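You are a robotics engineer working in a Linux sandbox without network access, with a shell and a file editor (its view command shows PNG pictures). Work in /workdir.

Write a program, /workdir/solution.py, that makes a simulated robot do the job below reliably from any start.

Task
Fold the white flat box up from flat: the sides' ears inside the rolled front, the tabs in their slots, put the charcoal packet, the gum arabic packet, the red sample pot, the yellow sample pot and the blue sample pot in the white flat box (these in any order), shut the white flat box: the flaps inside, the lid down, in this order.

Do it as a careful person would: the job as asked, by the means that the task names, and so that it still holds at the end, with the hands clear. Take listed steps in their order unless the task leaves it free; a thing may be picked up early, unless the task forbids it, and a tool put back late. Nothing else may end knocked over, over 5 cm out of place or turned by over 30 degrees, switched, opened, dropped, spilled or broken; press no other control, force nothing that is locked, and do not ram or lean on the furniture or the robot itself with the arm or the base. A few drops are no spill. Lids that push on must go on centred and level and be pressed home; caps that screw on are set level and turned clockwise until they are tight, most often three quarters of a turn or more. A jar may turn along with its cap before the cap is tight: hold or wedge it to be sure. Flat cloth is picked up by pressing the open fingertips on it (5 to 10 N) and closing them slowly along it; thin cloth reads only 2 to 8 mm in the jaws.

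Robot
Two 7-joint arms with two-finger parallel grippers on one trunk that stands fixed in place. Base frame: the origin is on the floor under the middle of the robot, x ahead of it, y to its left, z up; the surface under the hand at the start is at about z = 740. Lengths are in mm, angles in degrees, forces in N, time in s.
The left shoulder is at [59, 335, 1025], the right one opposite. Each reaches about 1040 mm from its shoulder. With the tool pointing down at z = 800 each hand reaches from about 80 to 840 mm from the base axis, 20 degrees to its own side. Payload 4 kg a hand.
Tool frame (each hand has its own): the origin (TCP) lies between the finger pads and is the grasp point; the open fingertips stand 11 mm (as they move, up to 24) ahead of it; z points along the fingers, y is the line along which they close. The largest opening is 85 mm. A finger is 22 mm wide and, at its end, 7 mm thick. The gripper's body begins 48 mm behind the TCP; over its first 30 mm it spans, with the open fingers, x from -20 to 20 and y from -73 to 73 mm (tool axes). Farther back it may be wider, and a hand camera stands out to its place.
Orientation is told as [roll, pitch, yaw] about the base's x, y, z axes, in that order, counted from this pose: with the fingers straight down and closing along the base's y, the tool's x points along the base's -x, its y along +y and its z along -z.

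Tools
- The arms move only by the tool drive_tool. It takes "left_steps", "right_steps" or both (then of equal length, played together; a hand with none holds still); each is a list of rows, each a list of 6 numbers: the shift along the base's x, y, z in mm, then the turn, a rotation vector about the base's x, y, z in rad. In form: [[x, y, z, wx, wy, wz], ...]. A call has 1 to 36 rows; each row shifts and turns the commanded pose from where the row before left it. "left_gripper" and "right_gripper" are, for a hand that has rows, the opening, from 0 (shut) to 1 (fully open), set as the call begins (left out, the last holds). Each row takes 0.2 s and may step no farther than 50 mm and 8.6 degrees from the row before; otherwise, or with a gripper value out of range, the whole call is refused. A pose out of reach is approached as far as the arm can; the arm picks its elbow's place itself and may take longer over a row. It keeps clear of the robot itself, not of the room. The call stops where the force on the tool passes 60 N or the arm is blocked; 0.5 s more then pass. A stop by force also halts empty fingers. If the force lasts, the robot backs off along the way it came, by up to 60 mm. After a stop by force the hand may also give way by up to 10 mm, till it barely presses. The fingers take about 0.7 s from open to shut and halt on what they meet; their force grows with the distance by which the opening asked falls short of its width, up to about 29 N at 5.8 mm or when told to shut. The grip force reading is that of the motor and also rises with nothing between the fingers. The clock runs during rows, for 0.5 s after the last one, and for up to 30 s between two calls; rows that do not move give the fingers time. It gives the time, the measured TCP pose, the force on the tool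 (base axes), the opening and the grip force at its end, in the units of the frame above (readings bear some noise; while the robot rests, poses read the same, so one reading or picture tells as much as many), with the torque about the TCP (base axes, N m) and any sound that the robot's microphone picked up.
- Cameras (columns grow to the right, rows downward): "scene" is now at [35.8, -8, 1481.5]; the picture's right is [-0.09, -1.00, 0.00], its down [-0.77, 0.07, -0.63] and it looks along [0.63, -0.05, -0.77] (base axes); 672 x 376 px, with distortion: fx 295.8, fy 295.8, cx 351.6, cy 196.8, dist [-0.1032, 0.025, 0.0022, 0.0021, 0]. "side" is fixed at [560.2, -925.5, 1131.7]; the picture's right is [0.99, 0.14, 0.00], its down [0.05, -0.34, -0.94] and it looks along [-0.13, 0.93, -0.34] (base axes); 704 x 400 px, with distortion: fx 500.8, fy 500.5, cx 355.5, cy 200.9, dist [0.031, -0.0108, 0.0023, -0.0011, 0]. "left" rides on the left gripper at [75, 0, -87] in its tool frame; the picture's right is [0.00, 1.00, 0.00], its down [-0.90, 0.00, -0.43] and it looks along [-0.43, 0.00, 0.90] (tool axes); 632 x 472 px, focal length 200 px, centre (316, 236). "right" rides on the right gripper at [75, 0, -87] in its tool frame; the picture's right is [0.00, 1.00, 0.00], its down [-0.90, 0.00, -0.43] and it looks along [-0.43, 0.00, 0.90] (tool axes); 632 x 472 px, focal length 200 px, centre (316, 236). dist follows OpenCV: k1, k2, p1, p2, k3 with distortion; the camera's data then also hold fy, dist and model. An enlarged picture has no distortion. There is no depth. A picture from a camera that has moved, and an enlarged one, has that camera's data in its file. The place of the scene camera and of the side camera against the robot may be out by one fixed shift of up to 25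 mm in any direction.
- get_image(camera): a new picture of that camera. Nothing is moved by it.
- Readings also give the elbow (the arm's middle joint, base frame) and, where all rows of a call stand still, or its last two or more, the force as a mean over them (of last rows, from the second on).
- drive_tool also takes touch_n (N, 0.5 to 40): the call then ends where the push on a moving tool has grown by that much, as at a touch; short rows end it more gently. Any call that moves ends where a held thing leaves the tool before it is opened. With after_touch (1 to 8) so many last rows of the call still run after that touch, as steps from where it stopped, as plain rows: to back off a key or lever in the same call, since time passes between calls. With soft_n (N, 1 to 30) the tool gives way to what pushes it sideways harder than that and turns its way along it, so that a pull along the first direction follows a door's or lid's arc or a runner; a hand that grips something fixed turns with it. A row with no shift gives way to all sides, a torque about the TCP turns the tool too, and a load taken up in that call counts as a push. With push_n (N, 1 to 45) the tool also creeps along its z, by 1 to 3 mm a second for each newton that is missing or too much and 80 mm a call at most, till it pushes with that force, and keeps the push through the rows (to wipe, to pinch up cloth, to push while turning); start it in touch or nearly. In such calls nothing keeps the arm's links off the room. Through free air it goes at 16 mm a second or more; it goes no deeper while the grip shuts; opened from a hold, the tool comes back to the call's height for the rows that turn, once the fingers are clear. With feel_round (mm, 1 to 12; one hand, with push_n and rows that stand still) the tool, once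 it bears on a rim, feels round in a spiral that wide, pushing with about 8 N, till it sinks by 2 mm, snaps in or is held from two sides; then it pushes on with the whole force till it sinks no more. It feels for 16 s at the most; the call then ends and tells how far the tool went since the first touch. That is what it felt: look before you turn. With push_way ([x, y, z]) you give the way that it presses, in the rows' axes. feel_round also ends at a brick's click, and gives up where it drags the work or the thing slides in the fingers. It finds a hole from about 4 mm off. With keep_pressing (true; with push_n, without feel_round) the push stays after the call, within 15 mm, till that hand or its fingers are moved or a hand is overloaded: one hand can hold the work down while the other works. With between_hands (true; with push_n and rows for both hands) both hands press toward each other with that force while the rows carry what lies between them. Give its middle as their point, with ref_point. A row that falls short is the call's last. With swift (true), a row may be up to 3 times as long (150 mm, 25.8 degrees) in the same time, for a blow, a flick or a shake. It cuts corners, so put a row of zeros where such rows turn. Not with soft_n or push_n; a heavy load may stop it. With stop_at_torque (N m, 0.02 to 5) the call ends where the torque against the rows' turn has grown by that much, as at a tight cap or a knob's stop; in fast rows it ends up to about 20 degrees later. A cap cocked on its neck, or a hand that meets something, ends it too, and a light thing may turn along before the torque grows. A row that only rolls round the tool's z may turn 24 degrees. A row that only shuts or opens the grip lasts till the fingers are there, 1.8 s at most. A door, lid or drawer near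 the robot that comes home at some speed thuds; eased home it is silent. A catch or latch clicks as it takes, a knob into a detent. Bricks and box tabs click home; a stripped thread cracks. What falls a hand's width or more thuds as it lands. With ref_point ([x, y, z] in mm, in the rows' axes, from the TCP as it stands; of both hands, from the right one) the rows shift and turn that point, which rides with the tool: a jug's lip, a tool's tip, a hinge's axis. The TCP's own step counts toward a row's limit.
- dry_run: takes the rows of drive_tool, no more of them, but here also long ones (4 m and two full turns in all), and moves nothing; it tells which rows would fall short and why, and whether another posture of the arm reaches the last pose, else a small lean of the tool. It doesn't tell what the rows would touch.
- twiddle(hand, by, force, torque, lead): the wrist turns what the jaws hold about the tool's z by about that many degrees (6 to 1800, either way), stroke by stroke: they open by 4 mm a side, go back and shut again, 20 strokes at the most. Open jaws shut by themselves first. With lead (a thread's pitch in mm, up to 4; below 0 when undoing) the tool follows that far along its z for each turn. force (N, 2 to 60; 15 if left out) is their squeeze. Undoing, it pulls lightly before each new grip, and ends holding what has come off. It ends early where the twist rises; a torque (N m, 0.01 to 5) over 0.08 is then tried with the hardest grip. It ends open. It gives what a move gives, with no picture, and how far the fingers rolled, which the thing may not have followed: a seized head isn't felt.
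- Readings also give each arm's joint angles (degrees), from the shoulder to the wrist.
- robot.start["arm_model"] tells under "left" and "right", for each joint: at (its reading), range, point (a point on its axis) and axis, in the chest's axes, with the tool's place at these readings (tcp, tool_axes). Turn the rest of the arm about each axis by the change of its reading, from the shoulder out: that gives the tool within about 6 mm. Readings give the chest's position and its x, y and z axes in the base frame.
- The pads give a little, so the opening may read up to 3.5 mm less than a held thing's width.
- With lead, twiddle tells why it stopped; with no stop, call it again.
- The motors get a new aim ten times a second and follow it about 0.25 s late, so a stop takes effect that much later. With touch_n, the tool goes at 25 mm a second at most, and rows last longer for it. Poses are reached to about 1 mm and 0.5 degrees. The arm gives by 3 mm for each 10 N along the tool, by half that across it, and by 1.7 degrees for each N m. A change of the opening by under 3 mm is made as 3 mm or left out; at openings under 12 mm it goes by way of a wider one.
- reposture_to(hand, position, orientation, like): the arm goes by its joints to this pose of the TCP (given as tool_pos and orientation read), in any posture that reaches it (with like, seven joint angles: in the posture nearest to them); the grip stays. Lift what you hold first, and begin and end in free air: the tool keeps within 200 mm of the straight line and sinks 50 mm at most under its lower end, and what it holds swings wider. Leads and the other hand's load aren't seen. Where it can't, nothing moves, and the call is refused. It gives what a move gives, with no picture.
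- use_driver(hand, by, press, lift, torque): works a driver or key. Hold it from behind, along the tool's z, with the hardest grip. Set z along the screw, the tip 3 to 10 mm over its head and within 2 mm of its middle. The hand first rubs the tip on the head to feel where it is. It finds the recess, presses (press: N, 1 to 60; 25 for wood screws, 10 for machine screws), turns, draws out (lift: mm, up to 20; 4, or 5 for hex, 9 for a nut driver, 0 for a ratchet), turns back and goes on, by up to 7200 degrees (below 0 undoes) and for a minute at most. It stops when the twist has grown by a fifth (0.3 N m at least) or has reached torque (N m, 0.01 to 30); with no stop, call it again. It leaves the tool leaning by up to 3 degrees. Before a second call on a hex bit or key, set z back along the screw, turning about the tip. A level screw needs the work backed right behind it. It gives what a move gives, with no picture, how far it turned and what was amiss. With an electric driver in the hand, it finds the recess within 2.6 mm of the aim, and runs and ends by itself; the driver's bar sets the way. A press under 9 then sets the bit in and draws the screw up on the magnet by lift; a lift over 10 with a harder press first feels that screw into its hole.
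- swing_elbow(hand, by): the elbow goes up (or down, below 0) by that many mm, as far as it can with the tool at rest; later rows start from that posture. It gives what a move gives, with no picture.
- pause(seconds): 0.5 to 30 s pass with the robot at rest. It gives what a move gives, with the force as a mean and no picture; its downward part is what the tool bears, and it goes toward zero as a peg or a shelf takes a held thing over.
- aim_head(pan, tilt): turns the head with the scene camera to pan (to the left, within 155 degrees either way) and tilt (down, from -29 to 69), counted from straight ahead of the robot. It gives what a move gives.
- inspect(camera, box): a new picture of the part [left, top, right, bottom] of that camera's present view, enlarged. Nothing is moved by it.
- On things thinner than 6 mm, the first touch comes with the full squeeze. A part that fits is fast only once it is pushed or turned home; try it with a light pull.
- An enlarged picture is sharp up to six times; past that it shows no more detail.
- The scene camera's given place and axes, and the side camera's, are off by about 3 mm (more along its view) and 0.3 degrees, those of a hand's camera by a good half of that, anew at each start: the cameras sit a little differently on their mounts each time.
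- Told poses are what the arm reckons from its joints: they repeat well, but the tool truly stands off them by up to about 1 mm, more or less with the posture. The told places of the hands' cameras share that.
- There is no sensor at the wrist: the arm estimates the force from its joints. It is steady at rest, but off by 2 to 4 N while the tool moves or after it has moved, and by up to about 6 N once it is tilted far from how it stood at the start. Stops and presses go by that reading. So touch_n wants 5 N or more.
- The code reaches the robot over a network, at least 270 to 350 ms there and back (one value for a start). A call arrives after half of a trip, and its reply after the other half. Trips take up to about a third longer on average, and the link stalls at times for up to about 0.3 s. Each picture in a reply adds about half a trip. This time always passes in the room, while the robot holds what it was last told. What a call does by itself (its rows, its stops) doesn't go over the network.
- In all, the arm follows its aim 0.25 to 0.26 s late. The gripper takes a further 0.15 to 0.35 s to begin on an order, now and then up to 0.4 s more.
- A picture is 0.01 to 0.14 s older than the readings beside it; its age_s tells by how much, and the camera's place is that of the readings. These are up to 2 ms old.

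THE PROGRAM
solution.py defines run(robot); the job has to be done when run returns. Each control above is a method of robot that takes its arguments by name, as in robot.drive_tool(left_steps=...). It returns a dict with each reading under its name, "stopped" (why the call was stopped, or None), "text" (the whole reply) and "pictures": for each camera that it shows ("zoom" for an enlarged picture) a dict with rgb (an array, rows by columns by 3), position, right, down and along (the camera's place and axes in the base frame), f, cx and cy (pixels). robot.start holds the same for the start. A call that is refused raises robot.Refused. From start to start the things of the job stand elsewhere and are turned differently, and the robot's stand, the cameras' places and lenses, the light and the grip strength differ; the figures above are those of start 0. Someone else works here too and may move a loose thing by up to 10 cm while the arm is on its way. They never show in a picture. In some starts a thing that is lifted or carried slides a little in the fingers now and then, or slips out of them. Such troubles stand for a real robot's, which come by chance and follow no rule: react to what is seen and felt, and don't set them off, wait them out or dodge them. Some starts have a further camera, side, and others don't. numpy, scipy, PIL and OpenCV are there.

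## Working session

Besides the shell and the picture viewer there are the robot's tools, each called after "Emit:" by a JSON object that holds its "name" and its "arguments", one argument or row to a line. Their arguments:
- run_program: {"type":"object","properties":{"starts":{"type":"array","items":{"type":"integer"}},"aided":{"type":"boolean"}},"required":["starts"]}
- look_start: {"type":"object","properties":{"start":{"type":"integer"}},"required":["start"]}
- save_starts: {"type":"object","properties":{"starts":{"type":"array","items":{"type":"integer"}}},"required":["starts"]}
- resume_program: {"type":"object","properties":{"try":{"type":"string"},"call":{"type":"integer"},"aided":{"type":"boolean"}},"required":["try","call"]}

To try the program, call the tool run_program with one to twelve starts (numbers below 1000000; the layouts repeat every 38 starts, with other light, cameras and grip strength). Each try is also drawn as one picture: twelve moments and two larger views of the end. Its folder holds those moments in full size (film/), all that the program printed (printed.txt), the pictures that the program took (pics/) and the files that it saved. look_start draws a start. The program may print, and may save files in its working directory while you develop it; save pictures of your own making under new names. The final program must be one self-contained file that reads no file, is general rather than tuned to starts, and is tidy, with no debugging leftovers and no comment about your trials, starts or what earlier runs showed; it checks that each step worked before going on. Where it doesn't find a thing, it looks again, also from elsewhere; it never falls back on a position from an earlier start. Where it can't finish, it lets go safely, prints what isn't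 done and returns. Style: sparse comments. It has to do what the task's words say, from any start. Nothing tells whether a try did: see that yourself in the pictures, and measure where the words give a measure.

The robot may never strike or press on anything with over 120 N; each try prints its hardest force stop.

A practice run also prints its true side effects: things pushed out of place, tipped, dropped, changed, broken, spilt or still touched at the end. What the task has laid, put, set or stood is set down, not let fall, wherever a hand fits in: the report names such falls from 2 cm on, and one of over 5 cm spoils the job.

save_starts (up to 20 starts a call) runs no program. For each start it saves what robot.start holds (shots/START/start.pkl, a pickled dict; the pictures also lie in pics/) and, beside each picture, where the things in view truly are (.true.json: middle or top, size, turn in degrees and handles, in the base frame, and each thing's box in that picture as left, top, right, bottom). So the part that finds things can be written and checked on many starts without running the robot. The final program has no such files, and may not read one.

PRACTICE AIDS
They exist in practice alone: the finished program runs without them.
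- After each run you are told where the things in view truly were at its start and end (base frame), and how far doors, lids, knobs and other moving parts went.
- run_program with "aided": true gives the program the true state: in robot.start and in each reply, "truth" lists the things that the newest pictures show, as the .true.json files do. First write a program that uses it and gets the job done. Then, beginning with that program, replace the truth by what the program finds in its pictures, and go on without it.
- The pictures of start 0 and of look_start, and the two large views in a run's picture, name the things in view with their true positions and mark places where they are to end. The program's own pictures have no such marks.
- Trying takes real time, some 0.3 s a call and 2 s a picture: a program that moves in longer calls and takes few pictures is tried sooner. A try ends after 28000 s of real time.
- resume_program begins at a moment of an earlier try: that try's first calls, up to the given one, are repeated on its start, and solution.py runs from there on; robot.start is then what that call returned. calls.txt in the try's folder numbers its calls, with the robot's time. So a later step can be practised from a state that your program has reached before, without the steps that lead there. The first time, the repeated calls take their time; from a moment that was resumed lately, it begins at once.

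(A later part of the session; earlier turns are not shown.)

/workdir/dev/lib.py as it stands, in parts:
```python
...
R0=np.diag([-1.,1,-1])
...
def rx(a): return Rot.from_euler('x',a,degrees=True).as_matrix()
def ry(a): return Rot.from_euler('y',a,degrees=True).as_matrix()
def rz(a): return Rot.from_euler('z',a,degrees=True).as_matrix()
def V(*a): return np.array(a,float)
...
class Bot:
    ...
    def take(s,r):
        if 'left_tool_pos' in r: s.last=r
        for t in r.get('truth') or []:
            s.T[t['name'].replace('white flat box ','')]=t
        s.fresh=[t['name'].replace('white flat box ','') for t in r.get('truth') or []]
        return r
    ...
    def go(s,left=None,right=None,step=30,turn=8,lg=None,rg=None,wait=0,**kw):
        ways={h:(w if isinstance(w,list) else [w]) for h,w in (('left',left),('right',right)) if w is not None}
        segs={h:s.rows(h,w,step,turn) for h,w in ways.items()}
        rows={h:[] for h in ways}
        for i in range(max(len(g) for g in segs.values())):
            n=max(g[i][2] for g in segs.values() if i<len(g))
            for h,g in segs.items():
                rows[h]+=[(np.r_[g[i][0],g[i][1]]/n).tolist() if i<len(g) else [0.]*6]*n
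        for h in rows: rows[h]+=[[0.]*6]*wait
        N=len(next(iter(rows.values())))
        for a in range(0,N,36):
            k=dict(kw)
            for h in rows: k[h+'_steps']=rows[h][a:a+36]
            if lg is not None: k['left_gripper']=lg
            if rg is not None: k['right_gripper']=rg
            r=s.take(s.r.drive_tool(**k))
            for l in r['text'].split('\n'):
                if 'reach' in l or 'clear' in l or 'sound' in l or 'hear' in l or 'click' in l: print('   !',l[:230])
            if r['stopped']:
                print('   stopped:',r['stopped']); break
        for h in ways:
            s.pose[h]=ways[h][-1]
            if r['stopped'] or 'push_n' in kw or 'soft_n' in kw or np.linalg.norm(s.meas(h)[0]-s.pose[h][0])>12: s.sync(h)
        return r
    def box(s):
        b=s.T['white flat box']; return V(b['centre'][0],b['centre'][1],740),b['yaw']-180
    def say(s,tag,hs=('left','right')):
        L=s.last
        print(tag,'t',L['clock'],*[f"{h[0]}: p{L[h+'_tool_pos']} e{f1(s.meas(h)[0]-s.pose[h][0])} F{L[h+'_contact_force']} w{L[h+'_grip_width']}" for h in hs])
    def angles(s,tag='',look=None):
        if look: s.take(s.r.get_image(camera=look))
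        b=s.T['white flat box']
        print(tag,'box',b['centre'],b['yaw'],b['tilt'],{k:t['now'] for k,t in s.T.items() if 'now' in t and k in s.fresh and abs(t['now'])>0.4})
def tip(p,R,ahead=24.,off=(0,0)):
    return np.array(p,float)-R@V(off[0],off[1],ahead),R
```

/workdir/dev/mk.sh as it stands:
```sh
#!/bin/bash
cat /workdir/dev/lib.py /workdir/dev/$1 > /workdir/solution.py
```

Emit:
{"name": "run_program", "arguments": {
  "starts": [0],
  "aided": true
}}

```text
start 0: the program ran to its end; ended at 22 s after 13 calls; force stops 0; side effects: set box is still touched; picture: runs/004_start0/film.png
truly, at the start (base frame, mm): white flat box middle [619.0, -5.0, 741.0], turned 179.0 degrees; charcoal packet middle [639.0, -393.0, 757.0], turned -88.0 degrees; white flat box inside top [619.0, -6.0, 743.0], turned 179.0 degrees; gum arabic packet middle [534.0, -397.0, 758.0], turned -88.0 degrees; sample pot middle [728.0, 302.0, 763.0], turned -82.0 degrees; sample pot middle [649.0, 291.0, 763.0], turned -82.0 degrees; sample pot middle [570.0, 280.0, 763.0], turned -82.0 degrees; white flat box right lid wing middle [510.0, -204.0, 741.0], turned to 0.0 degrees (shut 90.0, open 0.0); white flat box right front ear middle [507.0, 101.0, 741.0], turned to -0.0 degrees (shut 90.0, open 0.0); white flat box inner wall middle [622.0, 155.0, 741.0], turned to -0.0 degrees (shut 90.0, open 0.0); white flat box wall top middle [622.0, 126.0, 741.0], turned to -0.0 degrees (shut 90.0, open 0.0); white flat box front wall middle [621.0, 98.0, 741.0], turned to -0.0 degrees (shut 90.0, open 0.0); white flat box lid middle [614.0, -204.0, 741.0], turned to 0.0 degrees (shut 90.0, open 0.0); white flat box right back ear middle [502.0, -104.0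, 741.0], turned to 0.0 degrees (shut 90.0, open 0.0); white flat box lid flap middle [611.0, -296.0, 741.0], turned to 0.0 degrees (shut 90.0, open 0.0); white flat box right side middle [504.0, -2.0, 741.0], turned to 0.0 degrees (shut 90.0, open 0.0)
truly, at the end (base frame, mm): white flat box middle [619.0, -5.0, 741.0], turned 179.0 degrees; charcoal packet middle [639.0, -393.0, 757.0], turned -88.0 degrees; white flat box inside top [619.0, -7.0, 743.0], turned 179.0 degrees; gum arabic packet middle [534.0, -397.0, 758.0], turned -88.0 degrees; sample pot middle [728.0, 302.0, 763.0], turned -82.0 degrees; sample pot middle [649.0, 291.0, 763.0], turned -82.0 degrees; sample pot middle [570.0, 280.0, 763.0], turned -82.0 degrees; white flat box front wall middle [622.0, 97.0, 741.0], turned to 0.0 degrees (shut 90.0, open 0.0); white flat box right side middle [504.0, -2.0, 741.0], turned to 0.0 degrees (shut 90.0, open 0.0); white flat box wall top middle [622.0, 126.0, 742.0], turned to -0.0 degrees (shut 90.0, open 0.0); white flat box right back ear middle [502.0, -104.0, 742.0], turned to 0.0 degrees (shut 90.0, open 0.0); white flat box inner wall middle [623.0, 155.0, 742.0], turned to -0.0 degrees (shut 90.0, open 0.0); white flat box left front ear middle [736.0, 95.0, 741.0], turned to 0.0 degrees (shut 90.0, open 0.0); white flat box left side middle [734.0, -8.0, 741.0], turned to 0.0 degrees (shut 90.0, open 0.0); white flat box right front ear middle [507.0, 100.0, 741.0], turned to 0.0 degrees (shut 90.0, open 0.0); white flat box back wall middle [616.0, -107.0, 741.0], turned to 0.0 degrees (shut 90.0, open 0.0)
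truly, parts that move: white flat box right lid wing turns from 90 (shut) to 0 (open) degrees: 0 at the start, 0 to 0 on the way, 0 at the end; white flat box right front ear turns from 90 (shut) to 0 (open) degrees: -0 at the start, -0 to -0 on the way, 0 at the end; white flat box inner wall turns from 90 (shut) to 0 (open) degrees: -0 at the start, -0 to -0 on the way, -0 at the end; white flat box wall top turns from 90 (shut) to 0 (open) degrees: -0 at the start, -0 to -0 on the way, -0 at the end; white flat box front wall turns from 90 (shut) to 0 (open) degrees: -0 at the start, -0 to -0 on the way, 0 at the end; white flat box lid turns from 90 (shut) to 0 (open) degrees: 0 at the start, 0 to 0 on the way, 0 at the end; white flat box right back ear turns from 90 (shut) to 0 (open) degrees: 0 at the start, 0 to 0 on the way, 0 at the end; white flat box lid flap turns from 90 (shut) to 0 (open) degrees: 0 at the start, 0 to 0 on the way, 0 at the end
0], [0.0, 1.0, 0.0], [0.0, 0.0, 1.0]]
head pan, tilt: [-4.9, 50.8]
stopped in row 9 (left hand): the force on the tool changed by as much as was asked; the commanded pose now lies on the row's line, as far along as the tool got
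touch t 6.9 l: p[640.1, 54.6, 766.2] e[0.0, 0.0, 0.0] F[-0.5, 0.5, 0.4] w0.0 r: p[459.0, -30.8, 777.9] e[0.5, -0.4, 0.3] F[0.4, -0.4, -0.9] w0.0
still t 8.3 l: p[640.1, 54.6, 766.3] e[0.0, 0.0, 0.1] F[-0.7, 0.4, 0.2] w0.0 r: p[459.0, -30.8, 777.9] e[0.5, -0.4, 0.3] F[0.4, -0.5, -1.1] w0.0
clock: 10.6
left_tool_pos: [640.5, 54.6, 765.2]
left_orientation: [-25.1, -0.4, -1.1]
left_contact_force: [-3.4, 2.5, 12.1]
left_mean force: [-3.06, 2.33, 10.03]
left_still pressing with: 12
left_moment: [-0.12, -0.07, 0.1]
left_grip_width: 0.0
left_finger_force: 23.4
left_joint angles: [-7.1, 67.9, -47.2, 70.6, 25.6, 46.7, 151.4]
left_elbow: [444.1, 385.1, 1187.8]
right_tool_pos: [458.8, -30.8, 778.0]
right_orientation: [20.1, 0.0, -1.1]
right_contact_force: [0.4, -0.4, -1.1]
right_mean force: [0.27, -0.45, -1.0]
right_moment: [0.07, -0.14, 0.05]
right_grip_width: 0.0
right_finger_force: 21.1
right_joint angles: [-2.3, 51.7, -44.4, 106.3, 37.5, 26.1, 119.7]
right_elbow: [387.1, -350.1, 1288.9]
left joints allow a turn about the tool's z of: [40.0, -360.0]
chest position: [-0.3, 0.0, 1024.8]
chest axes: [[1.0, 0.0, 0.0004], [0.0, 1.0, 0.0], [-0.0004, 0.0, 1.0]]
head pan, tilt: [-4.9, 50.8]
   stopped: stopped in row 9 (right hand): the force on the tool changed by as much as was asked; the commanded pose now lies on the row's line, as far along as the tool got
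touch t 13.4 l: p[640.5, 54.6, 765.2] e[0.0, 0.0, 0.0] F[-3.3, 2.4, 12.2] w0.0 r: p[458.7, -30.7, 763.6] e[0.0, 0.0, 0.0] F[1.5, 1.4, -0.1] w0.0
still t 15.0 l: p[640.6, 54.5, 765.2] e[0.1, -0.1, 0.0] F[-3.3, 2.4, 12.1] w0.0 r: p[458.8, -30.7, 763.8] e[0.1, 0.0, 0.2] F[1.6, 1.3, -0.3] w0.0
up1 t 16.5 l: p[640.6, 54.5, 765.2] e[0.1, -0.1, 0.0] F[-3.0, 2.4, 12.1] w0.0 r: p[459.1, -30.7, 764.4] e[0.4, 0.0, -0.2] F[1.2, 1.6, 0.2] w0.0
up2 t 17.9 l: p[640.6, 54.5, 765.2] e[0.1, -0.1, 0.0] F[-3.1, 2.4, 12.0] w0.0 r: p[458.8, -30.5, 765.8] e[0.1, 0.2, 0.2] F[0.8, 0.7, -1.5] w0.0
up3 t 19.4 l: p[640.7, 54.4, 765.2] e[0.2, -0.2, 0.0] F[-2.8, 2.3, 12.1] w0.0 r: p[458.5, -30.4, 766.7] e[-0.2, 0.3, 0.1] F[1.2, 0.3, -0.7] w0.0
up4 t 20.9 l: p[640.7, 54.4, 765.2] e[0.2, -0.2, 0.0] F[-3.0, 2.3, 12.0] w0.0 r: p[459.3, -30.6, 767.8] e[0.6, 0.1, 0.2] F[2.3, 0.3, -1.3] w0.0
 box [619.0, -5.0, 741.0] 179.0 0 {}
```

```bash
cd /workdir; ls runs/004_start0/pics; cat > dev/mont.py <<'E'
import sys,glob
from PIL import Image, ImageDraw
def mont(files,cols=2,w=672,out='/workdir/t.png'):
    ims=[Image.open(f).convert('RGB') for f in files]
    ims=[i.resize((w,int(i.height*w/i.width)),Image.LANCZOS) for i in ims]
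    h=max(i.height for i in ims); rows=(len(ims)+cols-1)//cols
    M=Image.new('RGB',(w*min(cols,len(ims)),h*rows))
    for k,(i,f) in enumerate(zip(ims,files)):
        ImageDraw.Draw(i).text((3,3),f.split('/')[-1],fill=(255,255,0)); M.paste(i,((k%cols)*w,(k//cols)*h))
    M.save(out)
if __name__=='__main__':
    run=sys.argv[1]; cols=int(sys.argv[2]) if len(sys.argv)>2 else 2; w=int(sys.argv[3]) if len(sys.argv)>3 else 600
    d=sorted(glob.glob('/workdir/runs/*'))[-1] if run=='last' else sorted(glob.glob(f'/workdir/runs/{run}*'))[-1]
    fs=[f for f in sorted(glob.glob(d+'/pics/*.png')) if '/000_' not in f]
    if len(sys.argv)>4: fs=eval('fs['+sys.argv[4]+']') if ':' in sys.argv[4] else [fs[int(i)] for i in sys.argv[4].split(',')]
    print(d,len(fs)); mont(fs,cols,w)
E
python3 dev/mont.py last
```

```text
000_left.json
000_left.png
000_right.json
000_right.png
000_scene.json
000_scene.png
000_side.json
000_side.png
015_zoom.json
015_zoom.png
016_zoom.json
016_zoom.png
/workdir/runs/004_start0 2
```

View /workdir/t.png

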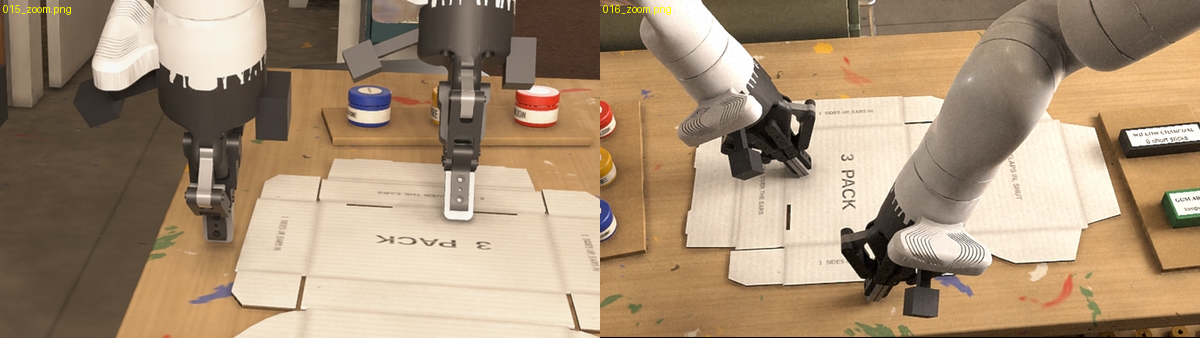

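```bash
cd /workdir; sed -i 's/ahead=24\./ahead=22.5/' dev/lib.py; sed -i "s/print('   stopped:',r\['stopped'\])/print('   stopped:',r['stopped'][:90])/" dev/lib.py; cat > dev/e2.py <<'E'
def run(robot):
    b=Bot(robot)
    o,yaw=b.box(); B=rz(yaw)
    W=lambda x,y,z:o+B@V(x,y,z)
    RL=B@rx(-30)@R0
    RR=B@rx(20)@R0
    low=(11,-7)
    b.go(left=tip(W(20,50,60),RL),right=tip(W(-150,-20,60),RR),lg=0,rg=0)
    RR=B@R0
    off=(-11,0)
    b.go(left=tip(W(20,50,12),RL),right=tip(W(-146,-20,8),RR,off=off))
    b.go(left=tip(W(20,50,-5),RL),touch_n=6,step=2)
    b.go(left=b.pose['left'],wait=6,push_n=15,push_way=[0,0,-1],keep_pressing=True)
    r=b.go(right=tip(W(-146,-20,-5),RR,off=off),touch_n=6,step=2)
    b.say('touch')
    p,R=b.pose['right']
    b.go(right=(p+V(0,0,0.8),R),wait=2); b.say('up')
    p,R=b.pose['right']
    b.go(right=(p+B@V(12,0,0),R),touch_n=6,step=1.5); b.say('edge')
    b.take(robot.inspect(camera='side',box=[350,180,440,240]))
    for i in range(6):
        p,R=b.pose['right']
        b.go(right=(p+V(0,0,5),R),step=1,push_n=6,push_way=(B@V(1,0,0)).tolist()); b.say('lift',['right']); b.angles()
    b.take(robot.inspect(camera='side',box=[350,180,440,240]))
E
dev/mk.sh e2.py
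```

```text
(no output)
```

Emit:
{"name": "run_program", "arguments": {
  "starts": [0],
  "aided": true
}}

```text
start 0: the program ran to its end; ended at 28 s after 15 calls; force stops 0; side effects: set box is still touched; picture: runs/005_start0/film.png
truly, at the start (base frame, mm): white flat box middle [619.0, -5.0, 741.0], turned 179.0 degrees; charcoal packet middle [639.0, -393.0, 757.0], turned -88.0 degrees; white flat box inside top [619.0, -6.0, 743.0], turned 179.0 degrees; gum arabic packet middle [534.0, -397.0, 758.0], turned -88.0 degrees; sample pot middle [728.0, 302.0, 763.0], turned -82.0 degrees; sample pot middle [649.0, 291.0, 763.0], turned -82.0 degrees; sample pot middle [570.0, 280.0, 763.0], turned -82.0 degrees; white flat box right lid wing middle [510.0, -204.0, 741.0], turned to 0.0 degrees (shut 90.0, open 0.0); white flat box right front ear middle [507.0, 101.0, 741.0], turned to -0.0 degrees (shut 90.0, open 0.0); white flat box inner wall middle [622.0, 155.0, 741.0], turned to -0.0 degrees (shut 90.0, open 0.0); white flat box wall top middle [622.0, 126.0, 741.0], turned to -0.0 degrees (shut 90.0, open 0.0); white flat box front wall middle [621.0, 98.0, 741.0], turned to -0.0 degrees (shut 90.0, open 0.0); white flat box lid middle [614.0, -204.0, 741.0], turned to 0.0 degrees (shut 90.0, open 0.0); white flat box right back ear middle [502.0, -104.0, 741.0], turned to 0.0 degrees (shut 90.0, open 0.0); white flat box lid flap middle [611.0, -296.0, 741.0], turned to 0.0 degrees (shut 90.0, open 0.0); white flat box right side middle [504.0, -2.0, 741.0], turned to 0.0 degrees (shut 90.0, open 0.0)
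truly, at the end (base frame, mm): white flat box middle [622.0, -6.0, 741.0], turned 179.0 degrees; charcoal packet middle [639.0, -393.0, 757.0], turned -88.0 degrees; white flat box inside top [622.0, -7.0, 743.0], turned 179.0 degrees; gum arabic packet middle [534.0, -397.0, 758.0], turned -88.0 degrees; sample pot middle [728.0, 302.0, 763.0], turned -82.0 degrees; sample pot middle [649.0, 291.0, 763.0], turned -82.0 degrees; sample pot middle [570.0, 280.0, 763.0], turned -82.0 degrees; white flat box front wall middle [624.0, 97.0, 741.0], turned to 0.0 degrees (shut 90.0, open 0.0); white flat box right side middle [507.0, -3.0, 742.0], turned to 1.2 degrees (shut 90.0, open 0.0); white flat box wall top middle [624.0, 126.0, 742.0], turned to -0.0 degrees (shut 90.0, open 0.0); white flat box right back ear middle [505.0, -105.0, 742.0], turned to 0.0 degrees (shut 90.0, open 0.0); white flat box inner wall middle [625.0, 154.0, 742.0], turned to -0.0 degrees (shut 90.0, open 0.0); white flat box left front ear middle [738.0, 95.0, 742.0], turned to 0.0 degrees (shut 90.0, open 0.0); white flat box left side middle [736.0, -8.0, 741.0], turned to 0.0 degrees (shut 90.0, open 0.0); white flat box back wall middle [620.0, -108.0, 741.0], turned to 0.0 degrees (shut 90.0, open 0.0); white flat box right front ear middle [509.0, 99.0, 742.0], turned to 0.0 degrees (shut 90.0, open 0.0)
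truly, parts that move: white flat box right lid wing turns from 90 (shut) to 0 (open) degrees: 0 at the start, 0 to 0 on the way, 0 at the end; white flat box right front ear turns from 90 (shut) to 0 (open) degrees: -0 at the start, -0 to -0 on the way, 0 at the end; white flat box inner wall turns from 90 (shut) to 0 (open) degrees: -0 at the start, -0 to -0 on the way, -0 at the end; white flat box wall top turns from 90 (shut) to 0 (open) degrees: -0 at the start, -0 to -0 on the way, -0 at the end; white flat box front wall turns from 90 (shut) to 0 (open) degrees: -0 at the start, -0 to -0 on the way, 0 at the end; white flat box lid turns from 90 (shut) to 0 (open) degrees: 0 at the start, 0 to 0 on the way, 0 at the end; white flat box right back ear turns from 90 (shut) to 0 (open) degrees: 0 at the start, 0 to 0 on the way, 0 at the end; white flat box lid flap turns from 90 (shut) to 0 (open) degrees: 0 at the start, 0 to 0 on the way, 0 at the end
   stopped: stopped in row 7 (left hand): the force on the tool changed by as much as was asked; the c
   stopped: stopped in row 7 (right hand): the force on the tool changed by as much as was asked; the 
touch t 11.2 l: p[640.3, 55.2, 764.4] e[0.1, 0.0, 0.0] F[-5.3, 3.9, 15.1] w0.0 r: p[461.0, -21.3, 763.8] e[0.0, 0.0, 0.0] F[1.4, 1.1, 1.4] w0.0
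up t 12.7 l: p[640.4, 55.1, 764.4] e[0.2, -0.1, 0.0] F[-5.2, 3.8, 15.1] w0.0 r: p[461.3, -21.4, 764.0] e[0.3, -0.1, -0.6] F[1.4, 1.1, 1.3] w0.0
   stopped: stopped in row 8 (right hand): the force on the tool changed by as much as was asked; the 
edge t 15.2 l: p[641.9, 55.3, 764.4] e[1.7, 0.1, 0.0] F[-2.4, 1.6, 14.5] w0.0 r: p[468.9, -22.5, 764.2] e[0.0, 0.0, 0.0] F[-1.0, 0.5, -0.1] w0.0
lift t 17.7 r: p[470.6, -21.2, 768.5] e[0.0, 0.0, 0.0] F[-4.8, 0.2, -1.3] w0.0
 box [622.0, -6.0, 741.0] 179.0 0 {'right side': 2.0}
lift t 19.7 r: p[484.0, -21.8, 773.7] e[0.0, 0.0, 0.0] F[-0.8, 1.1, -1.2] w0.0
 box [622.0, -6.0, 741.0] 179.0 0 {'right side': 1.2}
lift t 21.6 r: p[494.5, -22.5, 779.5] e[0.0, 0.0, 0.0] F[0.3, 0.4, -0.3] w0.0
 box [622.0, -6.0, 741.0] 179.0 0 {'right side': 1.2}
lift t 23.5 r: p[504.3, -22.5, 784.4] e[0.0, 0.0, 0.0] F[0.1, 1.6, 0.8] w0.0
 box [622.0, -6.0, 741.0] 179.0 0 {'right side': 1.2}
lift t 25.4 r: p[516.0, -22.7, 789.4] e[0.0, 0.0, 0.0] F[0.4, -0.3, -0.3] w0.0
 box [622.0, -6.0, 741.0] 179.0 0 {'right side': 1.2}
lift t 27.2 r: p[529.9, -23.2, 794.8] e[0.0, 0.0, 0.0] F[1.0, 0.4, -1.4] w0.0
 box [622.0, -6.0, 741.0] 179.0 0 {'right side': 1.2}
```

```bash
cd /workdir; python3 dev/mont.py last
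```

```text
/workdir/runs/005_start0 2
```

View /workdir/t.png

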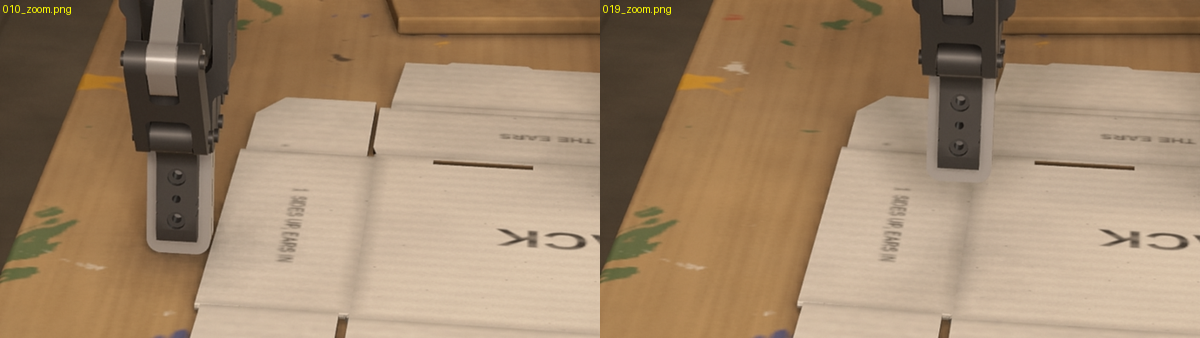

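```bash
cd /workdir; cat > dev/e3.py <<'E'
import time
def run(robot):
    t0=time.time()
    b=Bot(robot)
    o,yaw=b.box(); B=rz(yaw)
    W=lambda x,y,z:o+B@V(x,y,z)
    RL=B@rx(-30)@R0
    RR=B@rz(-90)@R0
    off=(0,7)
    print(RR@V(0,1,0))
    b.go(left=tip(W(20,50,60),RL),right=tip(W(-150,-20,60),RR),lg=0,rg=0)
    b.go(left=tip(W(20,50,8),RL),right=tip(W(-146,-20,5),RR,off=off))
    b.go(left=tip(W(20,50,-5),RL),touch_n=6,step=2)
    b.go(left=b.pose['left'],wait=6,push_n=25,push_way=[0,0,-1],keep_pressing=True)
    r=b.go(right=tip(W(-146,-20,-5),RR,off=off),touch_n=6,step=2)
    b.say('touch')
    p,R=b.pose['right']
    b.go(right=(p+B@V(14,0,0.3),R),touch_n=14,step=1.5); b.say('edge'); b.angles()
    b.take(robot.inspect(camera='side',box=[350,180,440,240]))
    p,R=b.pose['right']
    L=51
    for a0,a1 in ((0,10),(10,20),(20,40),(40,60)):
        way=[(p+B@V(L-L*np.cos(np.radians(a)),0,L*np.sin(np.radians(a))),R) for a in np.linspace(a0,a1,4)[1:]]
        b.go(right=way); b.say('lift'); b.angles(str(a1))
    b.take(robot.inspect(camera='side',box=[350,170,440,230]))
    p,R=b.pose['right']
    b.go(right=(p+B@V(-40,0,0),R),wait=3); b.angles('released')
    print(time.time()-t0)
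E
dev/mk.sh e3.py
```

```text
(no output)
```

Emit:
{"name": "run_program", "arguments": {
  "starts": [0],
  "aided": true
}}

```text
start 0: the program ran to its end; ended at 24 s after 13 calls; force stops 0; side effects: set box is still touched; picture: runs/006_start0/film.png
truly, at the start (base frame, mm): white flat box middle [619.0, -5.0, 741.0], turned 179.0 degrees; charcoal packet middle [639.0, -393.0, 757.0], turned -88.0 degrees; white flat box inside top [619.0, -6.0, 743.0], turned 179.0 degrees; gum arabic packet middle [534.0, -397.0, 758.0], turned -88.0 degrees; sample pot middle [728.0, 302.0, 763.0], turned -82.0 degrees; sample pot middle [649.0, 291.0, 763.0], turned -82.0 degrees; sample pot middle [570.0, 280.0, 763.0], turned -82.0 degrees; white flat box right lid wing middle [510.0, -204.0, 741.0], turned to 0.0 degrees (shut 90.0, open 0.0); white flat box right front ear middle [507.0, 101.0, 741.0], turned to -0.0 degrees (shut 90.0, open 0.0); white flat box inner wall middle [622.0, 155.0, 741.0], turned to -0.0 degrees (shut 90.0, open 0.0); white flat box wall top middle [622.0, 126.0, 741.0], turned to -0.0 degrees (shut 90.0, open 0.0); white flat box front wall middle [621.0, 98.0, 741.0], turned to -0.0 degrees (shut 90.0, open 0.0); white flat box lid middle [614.0, -204.0, 741.0], turned to 0.0 degrees (shut 90.0, open 0.0); white flat box right back ear middle [502.0, -104.0, 741.0], turned to 0.0 degrees (shut 90.0, open 0.0); white flat box lid flap middle [611.0, -296.0, 741.0], turned to 0.0 degrees (shut 90.0, open 0.0); white flat box right side middle [504.0, -2.0, 741.0], turned to 0.0 degrees (shut 90.0, open 0.0)
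truly, at the end (base frame, mm): white flat box middle [622.0, -6.0, 741.0], turned 179.0 degrees; charcoal packet middle [639.0, -393.0, 757.0], turned -88.0 degrees; white flat box inside top [622.0, -7.0, 743.0], turned 179.0 degrees; gum arabic packet middle [534.0, -397.0, 758.0], turned -88.0 degrees; sample pot middle [728.0, 302.0, 763.0], turned -82.0 degrees; sample pot middle [649.0, 291.0, 763.0], turned -82.0 degrees; sample pot middle [570.0, 280.0, 763.0], turned -82.0 degrees; white flat box front wall middle [624.0, 97.0, 741.0], turned to 0.0 degrees (shut 90.0, open 0.0); white flat box wall top middle [625.0, 125.0, 742.0], turned to -0.0 degrees (shut 90.0, open 0.0); white flat box right side middle [507.0, -3.0, 741.0], turned to 0.0 degrees (shut 90.0, open 0.0); white flat box inner wall middle [625.0, 154.0, 742.0], turned to -0.0 degrees (shut 90.0, open 0.0); white flat box left front ear middle [739.0, 94.0, 742.0], turned to 0.0 degrees (shut 90.0, open 0.0); white flat box right back ear middle [505.0, -105.0, 742.0], turned to 0.0 degrees (shut 90.0, open 0.0); white flat box left side middle [737.0, -8.0, 741.0], turned to 0.0 degrees (shut 90.0, open 0.0); white flat box right front ear middle [510.0, 99.0, 742.0], turned to 0.0 degrees (shut 90.0, open 0.0); white flat box back wall middle [620.0, -108.0, 741.0], turned to 0.0 degrees (shut 90.0, open 0.0)
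truly, parts that move: white flat box right lid wing turns from 90 (shut) to 0 (open) degrees: 0 at the start, 0 to 0 on the way, 0 at the end; white flat box right front ear turns from 90 (shut) to 0 (open) degrees: -0 at the start, -0 to -0 on the way, 0 at the end; white flat box inner wall turns from 90 (shut) to 0 (open) degrees: -0 at the start, -0 to -0 on the way, -0 at the end; white flat box wall top turns from 90 (shut) to 0 (open) degrees: -0 at the start, -0 to -0 on the way, -0 at the end; white flat box front wall turns from 90 (shut) to 0 (open) degrees: -0 at the start, -0 to -0 on the way, 0 at the end; white flat box lid turns from 90 (shut) to 0 (open) degrees: 0 at the start, 0 to 0 on the way, 0 at the end; white flat box right back ear turns from 90 (shut) to 0 (open) degrees: 0 at the start, 0 to 0 on the way, 0 at the end; white flat box lid flap turns from 90 (shut) to 0 (open) degrees: 0 at the start, 0 to 0 on the way, 0 at the end
[ 0.9998477  -0.01745241  0.        ]
   stopped: stopped in row 5 (left hand): the force on the tool changed by as much as was asked; the c
   stopped: stopped in row 5 (right hand): the force on the tool changed by as much as was asked; the 
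touch t 10.8 l: p[640.5, 54.8, 764.0] e[0.2, -0.1, 0.0] F[-9.3, 5.8, 25.3] w0.0 r: p[466.0, -22.0, 763.8] e[0.0, 0.0, 0.0] F[1.3, -0.3, 0.0] w0.0
edge t 13.7 l: p[642.2, 54.6, 764.0] e[1.9, -0.3, 0.0] F[-5.6, 4.1, 23.5] w0.0 r: p[475.4, -22.7, 763.8] e[-4.6, -0.5, -0.3] F[-7.2, -2.4, 4.7] w0.0
 box [621.0, -5.0, 741.0] 179.0 0 {}
lift t 15.8 l: p[643.0, 54.4, 764.0] e[2.7, -0.5, 0.0] F[-4.8, 3.6, 23.7] w0.0 r: p[476.3, -22.9, 770.0] e[-4.5, -0.6, -3.0] F[-5.1, -1.6, -1.9] w0.0
10 box [622.0, -6.0, 741.0] 179.0 0 {'right side': 7.1}
lift t 17.2 l: p[643.2, 54.4, 764.0] e[2.9, -0.5, 0.0] F[-4.4, 3.4, 23.4] w0.0 r: p[482.6, -21.9, 781.5] e[-0.5, 0.4, -0.0] F[-0.7, 0.4, -0.9] w0.0
20 box [622.0, -6.0, 741.0] 179.0 0 {}
lift t 18.8 l: p[643.2, 54.4, 764.0] e[2.9, -0.5, 0.0] F[-4.6, 3.6, 23.6] w0.0 r: p[491.9, -22.3, 796.8] e[-0.0, 0.2, -0.1] F[0.0, 1.3, -1.0] w0.0
40 box [622.0, -6.0, 741.0] 179.0 0 {}
lift t 21.1 l: p[643.3, 54.3, 764.0] e[3.0, -0.6, 0.0] F[-4.4, 3.2, 23.2] w0.0 r: p[505.6, -22.9, 807.4] e[0.1, -0.2, -0.9] F[0.7, -0.1, -0.8] w0.0
60 box [622.0, -6.0, 741.0] 179.0 0 {}
released box [622.0, -6.0, 741.0] 179.0 0 {}
54.366379499435425
```

```bash
cd /workdir; python3 dev/mont.py last
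```

```text
/workdir/runs/006_start0 2
```

View /workdir/t.png

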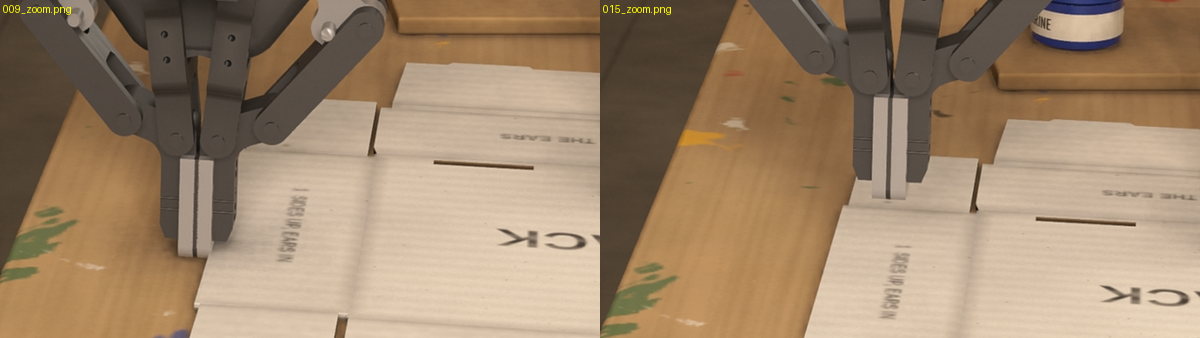

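```bash
cd /workdir; cat > dev/e4.py <<'E'
import time
def run(robot):
    t0=time.time()
    b=Bot(robot)
    o,yaw=b.box(); B=rz(yaw)
    W=lambda x,y,z:o+B@V(x,y,z)
    RL=B@rx(-30)@R0
    RR=B@rz(-90)@R0
    off=(0,7)
    b.go(left=tip(W(20,50,60),RL),right=tip(W(-150,-20,60),RR),lg=0,rg=0)
    b.go(left=tip(W(20,50,8),RL),right=tip(W(-146,-20,5),RR,off=off))
    b.go(left=tip(W(20,50,-5),RL),touch_n=6,step=2)
    b.go(left=b.pose['left'],wait=6,push_n=30,push_way=[0,0,-1],keep_pressing=True)
    b.take(robot.inspect(camera='side',box=[350,170,440,230]))
    L=51
    for pre,n,lean in ((6,3,0),(12,3,0),(12,3,-10),(18,3,0)):
        o,yaw=b.box()
        RR=B@ry(-lean)@rz(-90)@R0
        b.go(right=[tip(W(-150,-20,30),RR,off=off),tip(W(-145,-20,1.0),RR,off=off)])
        b.go(right=tip(W(-140.3+pre,-20,1.5),RR,off=off),step=3); b.say('edge')
        way=[tip(W(-89.3-(L-pre)*np.cos(np.radians(a)),-20,1.5+(L-pre*.5)*np.sin(np.radians(a))),RR,off=off) for a in np.linspace(0,45,n+1)[1:]]
        b.go(right=way); b.say('lift'); b.angles(str((pre,n,lean)))
        if b.T['right side']['now']>25: break
    b.take(robot.inspect(camera='side',box=[350,170,440,230]))
    b.go(right=tip(W(-150,-20,30),RR,off=off),wait=3); b.angles('released')
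    if b.T['right side']['now']>10:
      for h,x in ((30,-95),(30,-89),(30,-80),(40,-60)):
        b.go(right=[tip(W(-155,-20,5),RR,off=off),tip(W(-135,-20,5),RR,off=off),tip(W(-105,-20,h),RR,off=off),tip(W(x,-20,h),RR,off=off)],wait=2); b.say('fold');b.angles('fold')
        b.go(right=tip(W(-150,-20,30),RR,off=off),wait=3); b.angles('released')
    print(time.time()-t0)
E
dev/mk.sh e4.py
```

```text
(no output)
```

Emit:
{"name": "run_program", "arguments": {
  "starts": [0],
  "aided": true
}}

```text
start 0: the program ran to its end; ended at 40 s after 21 calls; force stops 0; side effects: set box is still touched; picture: runs/007_start0/film.png
truly, at the start (base frame, mm): white flat box middle [619.0, -5.0, 741.0], turned 179.0 degrees; charcoal packet middle [639.0, -393.0, 757.0], turned -88.0 degrees; white flat box inside top [619.0, -6.0, 743.0], turned 179.0 degrees; gum arabic packet middle [534.0, -397.0, 758.0], turned -88.0 degrees; sample pot middle [728.0, 302.0, 763.0], turned -82.0 degrees; sample pot middle [649.0, 291.0, 763.0], turned -82.0 degrees; sample pot middle [570.0, 280.0, 763.0], turned -82.0 degrees; white flat box right lid wing middle [510.0, -204.0, 741.0], turned to 0.0 degrees (shut 90.0, open 0.0); white flat box right front ear middle [507.0, 101.0, 741.0], turned to -0.0 degrees (shut 90.0, open 0.0); white flat box inner wall middle [622.0, 155.0, 741.0], turned to -0.0 degrees (shut 90.0, open 0.0); white flat box wall top middle [622.0, 126.0, 741.0], turned to -0.0 degrees (shut 90.0, open 0.0); white flat box front wall middle [621.0, 98.0, 741.0], turned to -0.0 degrees (shut 90.0, open 0.0); white flat box lid middle [614.0, -204.0, 741.0], turned to 0.0 degrees (shut 90.0, open 0.0); white flat box right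 back ear middle [502.0, -104.0, 741.0], turned to 0.0 degrees (shut 90.0, open 0.0); white flat box lid flap middle [611.0, -296.0, 741.0], turned to 0.0 degrees (shut 90.0, open 0.0); white flat box right side middle [504.0, -2.0, 741.0], turned to 0.0 degrees (shut 90.0, open 0.0)
truly, at the end (base frame, mm): white flat box middle [635.0, -6.0, 741.0], turned -179.0 degrees; charcoal packet middle [639.0, -393.0, 757.0], turned -88.0 degrees; white flat box inside top [635.0, -7.0, 743.0], turned -179.0 degrees; gum arabic packet middle [534.0, -397.0, 758.0], turned -88.0 degrees; sample pot middle [728.0, 302.0, 763.0], turned -82.0 degrees; sample pot middle [649.0, 291.0, 763.0], turned -82.0 degrees; sample pot middle [570.0, 280.0, 763.0], turned -82.0 degrees; white flat box front wall middle [633.0, 97.0, 742.0], turned to 0.2 degrees (shut 90.0, open 0.0); white flat box wall top middle [633.0, 125.0, 742.0], turned to -0.0 degrees (shut 90.0, open 0.0); white flat box right side middle [532.0, -7.0, 763.0], turned to 57.2 degrees (shut 90.0, open 0.0); white flat box inner wall middle [632.0, 154.0, 742.0], turned to -0.0 degrees (shut 90.0, open 0.0); white flat box left front ear middle [748.0, 98.0, 742.0], turned to 0.2 degrees (shut 90.0, open 0.0); white flat box right back ear middle [534.0, -109.0, 763.0], turned to 0.0 degrees (shut 90.0, open 0.0); white flat box left side middle [750.0, -4.0, 742.0], turned to 0.3 degrees (shut 90.0, open 0.0); white flat box right front ear middle [531.0, 95.0, 763.0], turned to 0.0 degrees (shut 90.0, open 0.0); white flat box back wall middle [636.0, -108.0, 742.0], turned to 0.1 degrees (shut 90.0, open 0.0)
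truly, parts that move: white flat box right lid wing turns from 90 (shut) to 0 (open) degrees: 0 at the start, 0 to 0 on the way, 0 at the end; white flat box right front ear turns from 90 (shut) to 0 (open) degrees: -0 at the start, -0 to -0 on the way, 0 at the end; white flat box inner wall turns from 90 (shut) to 0 (open) degrees: -0 at the start, -0 to -0 on the way, -0 at the end; white flat box wall top turns from 90 (shut) to 0 (open) degrees: -0 at the start, -0 to -0 on the way, -0 at the end; white flat box front wall turns from 90 (shut) to 0 (open) degrees: -0 at the start, -0 to 0.3 on the way, 0.2 at the end; white flat box lid turns from 90 (shut) to 0 (open) degrees: 0 at the start, 0 to 0 on the way, 0 at the end; white flat box right back ear turns from 90 (shut) to 0 (open) degrees: 0 at the start, 0 to 0 on the way, 0 at the end; white flat box lid flap turns from 90 (shut) to 0 (open) degrees: 0 at the start, 0 to 0 on the way, 0 at the end
   stopped: stopped in row 5 (left hand): the force on the tool changed by as much as was asked; the c
edge t 13.3 l: p[641.0, 55.0, 763.9] e[0.4, -0.1, 0.0] F[-8.8, 5.6, 29.9] w0.0 r: p[473.4, -21.8, 764.0] e[-4.0, 0.7, 0.0] F[-6.1, 0.4, 3.3] w0.0
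lift t 14.8 l: p[641.9, 54.7, 763.8] e[1.3, -0.4, -0.1] F[-7.9, 5.0, 29.6] w0.0 r: p[489.9, -21.8, 797.9] e[-0.7, 1.0, -0.0] F[-0.3, 0.5, -1.6] w0.0
(6, 3, 0) box [620.0, -5.0, 741.0] 179.0 0 {}
edge t 18.2 l: p[643.3, 54.6, 763.8] e[2.7, -0.5, -0.1] F[-4.5, 3.4, 28.0] w0.0 r: p[476.6, -21.7, 763.8] e[-7.8, 0.9, -0.2] F[-12.5, -2.4, 5.9] w0.0
lift t 19.6 l: p[645.4, 54.5, 763.9] e[4.8, -0.6, 0.0] F[-1.7, 2.9, 28.5] w0.0 r: p[489.3, -22.9, 793.4] e[-6.5, -0.1, -2.4] F[-9.8, -1.0, 0.2] w0.0
(12, 3, 0) box [624.0, -6.0, 741.0] 179.0 0 {'right side': 34.6}
released box [625.0, -6.0, 741.0] 179.0 0 {'right side': 12.5}
fold t 24.5 l: p[649.9, 56.4, 763.9] e[9.3, 1.3, 0.0] F[4.1, 2.8, 29.0] w0.0 r: p[511.0, -22.8, 803.8] e[0.0, 0.0, 0.0] F[-18.3, -6.8, 24.3] w0.0
fold box [635.0, -5.0, 741.0] -179.0 0 {'right side': 62.5}
released box [635.0, -5.0, 741.0] -179.0 0 {'right side': 29.3}
fold t 28.6 l: p[649.9, 56.4, 763.9] e[9.3, 1.3, 0.0] F[3.1, 3.1, 29.9] w0.0 r: p[521.9, -22.9, 793.0] e[-1.8, 0.4, 0.5] F[-4.9, 1.6, 1.5] w0.0
fold box [635.0, -5.0, 741.0] -179.0 0 {'right side': 78.6}
released box [635.0, -6.0, 741.0] -179.0 0 {'right side': 38.5}
fold t 33.0 l: p[649.8, 56.3, 763.9] e[9.2, 1.2, 0.0] F[3.2, 2.9, 29.9] w0.0 r: p[531.1, -23.3, 793.0] e[-1.6, 0.2, 0.5] F[-2.9, 0.5, 0.7] w0.0
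fold box [635.0, -6.0, 741.0] -179.0 0 {'right side': 89.4}
released box [635.0, -6.0, 741.0] -179.0 0 {'right side': 44.3}
fold t 37.6 l: p[649.7, 56.2, 763.9] e[9.1, 1.1, 0.0] F[3.0, 2.9, 29.9] w0.0 r: p[551.0, -23.6, 802.4] e[-1.7, 0.2, -0.1] F[-3.9, 1.7, 0.2] w0.0
fold box [635.0, -6.0, 741.0] -179.0 0 {'right side': 112.1}
released box [635.0, -6.0, 741.0] -179.0 0 {'right side': 57.2}
91.15195441246033
```

```bash
cd /workdir; python3 dev/mont.py last
```

```text
/workdir/runs/007_start0 2
```

View /workdir/t.png

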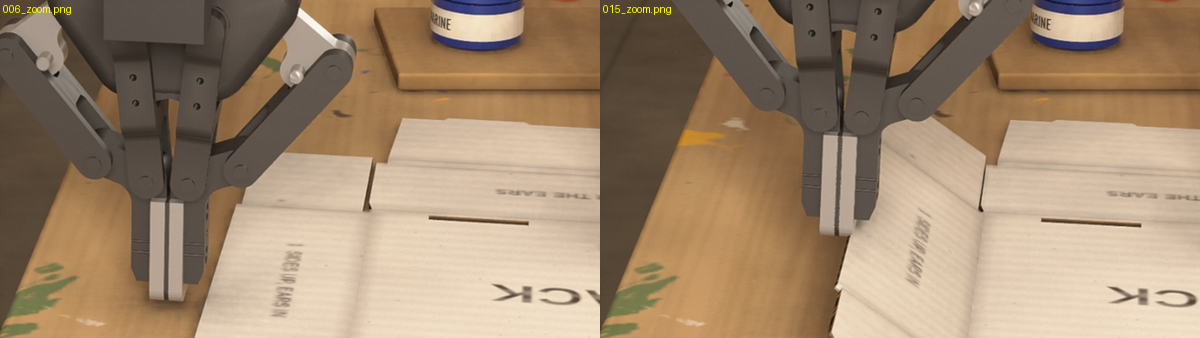

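```bash
cd /workdir; sed -i 's/ahead=22.5/ahead=23.8/' dev/lib.py; cat >> dev/lib.py <<'E'
sind=lambda a:np.sin(np.radians(a))
cosd=lambda a:np.cos(np.radians(a))
class Frame:
    def __init__(s,o,yaw): s.o=np.array(o,float); s.yaw=yaw; s.B=rz(yaw)
    def p(s,x,y,z): return s.o+s.B@V(x,y,z)
    def at(s,x,y,z,M=np.eye(3),off=(0,0),ahead=23.8): return tip(s.p(x,y,z),s.B@M@R0,ahead,off)
def zoom(b,cam,P,half):
    c=b.cams[cam]; d=np.array(P)-c['position']; z=d@c['along']
    u=c['cx']+c['f']*(d@c['right'])/z; v=c['cy']+c['f']*(d@c['down'])/z; h=c['f']*half/z
    H,Wd=c['shape']
    return b.take(b.r.inspect(camera=cam,box=[int(max(0,u-h)),int(max(0,v-h*H/Wd)),int(min(Wd,u+h)),int(min(H,v+h*H/Wd))]))
CAMS={'scene':dict(position=V(35.8,-8,1481.5),right=V(-0.0862,-0.9963,0),down=V(-0.7717,0.0668,-0.6324),along=V(0.6301,-0.0545,-0.7746),f=295.8,cx=351.6,cy=196.8,shape=(376,672)),
 'side':dict(position=V(560.2,-925.5,1131.7),right=V(0.9905,0.1375,0),down=V(0.0472,-0.34,-0.9393),along=V(-0.1292,0.9303,-0.3432),f=500.8,cx=355.5,cy=200.9,shape=(400,704))}
Bot.cams=CAMS
E
cat > dev/e5.py <<'E'
import time
def run(robot):
    t0=time.time()
    b=Bot(robot)
    F=Frame(*b.box())
    HL=rx(-30)
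    b.go(left=F.at(0,45,60,HL),right=F.at(-160,-15,60),lg=0,rg=0)
    b.go(left=F.at(0,45,6,HL),right=F.at(-160,-15,20))
    b.go(left=F.at(0,45,3,HL),wait=6,push_n=40,push_way=[0,0,-1],keep_pressing=True); b.say('hold')
    zoom(b,'side',F.p(0,0,30),220)
    L=51
    for sx,name in ((-1,'right side'),(1,'left side')):
        off=(sx*11,0)
        for pre in (10,13,16):
            F=Frame(*b.box())
            at=lambda r,z:F.at(sx*(89+r),-15,z,off=off)
            b.go(right=[at(62,75),at(62,20),at(56,0.3)])
            b.go(right=at(L-pre,0.3),step=4); b.say('edge')
            b.go(right=[at((L-pre)*cosd(a),0.3+(L-pre*.5)*sind(a)) for a in (15,30,45,60)]); b.say('lift'); b.angles(str(pre))
            if b.T[name]['now']>35: break
        b.go(right=[at(45,55),at(62,30),at(60,5)]); b.angles('released')
        F=Frame(*b.box())
        way=[at(L*cosd(a)+1.5,max(4,L*sind(a)-17)) for a in (20,35,50,65,80)]+[at(38*cosd(a)+1.4*sind(a),1.4+38*sind(a)) for a in (95,115,135,150)]
        b.go(right=way,step=12); b.say('fold'); b.angles('fold')
        for z in (12,6,1):
            b.go(right=at(-38,z),step=6,wait=1); b.say('press'); b.angles('press')
        zoom(b,'side',F.p(0,0,30),220)
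        b.go(right=[at(38*cosd(a)+1.4*sind(a),1.4+38*sind(a)) for a in (150,120,90)]+[at(25,45),at(25,75)],step=20); b.angles('released')
    b.go(right=F.at(0,-200,150)); 
    zoom(b,'side',F.p(0,0,30),220); b.angles('end')
    print(time.time()-t0)
E
dev/mk.sh e5.py
```

```text
(no output)
```

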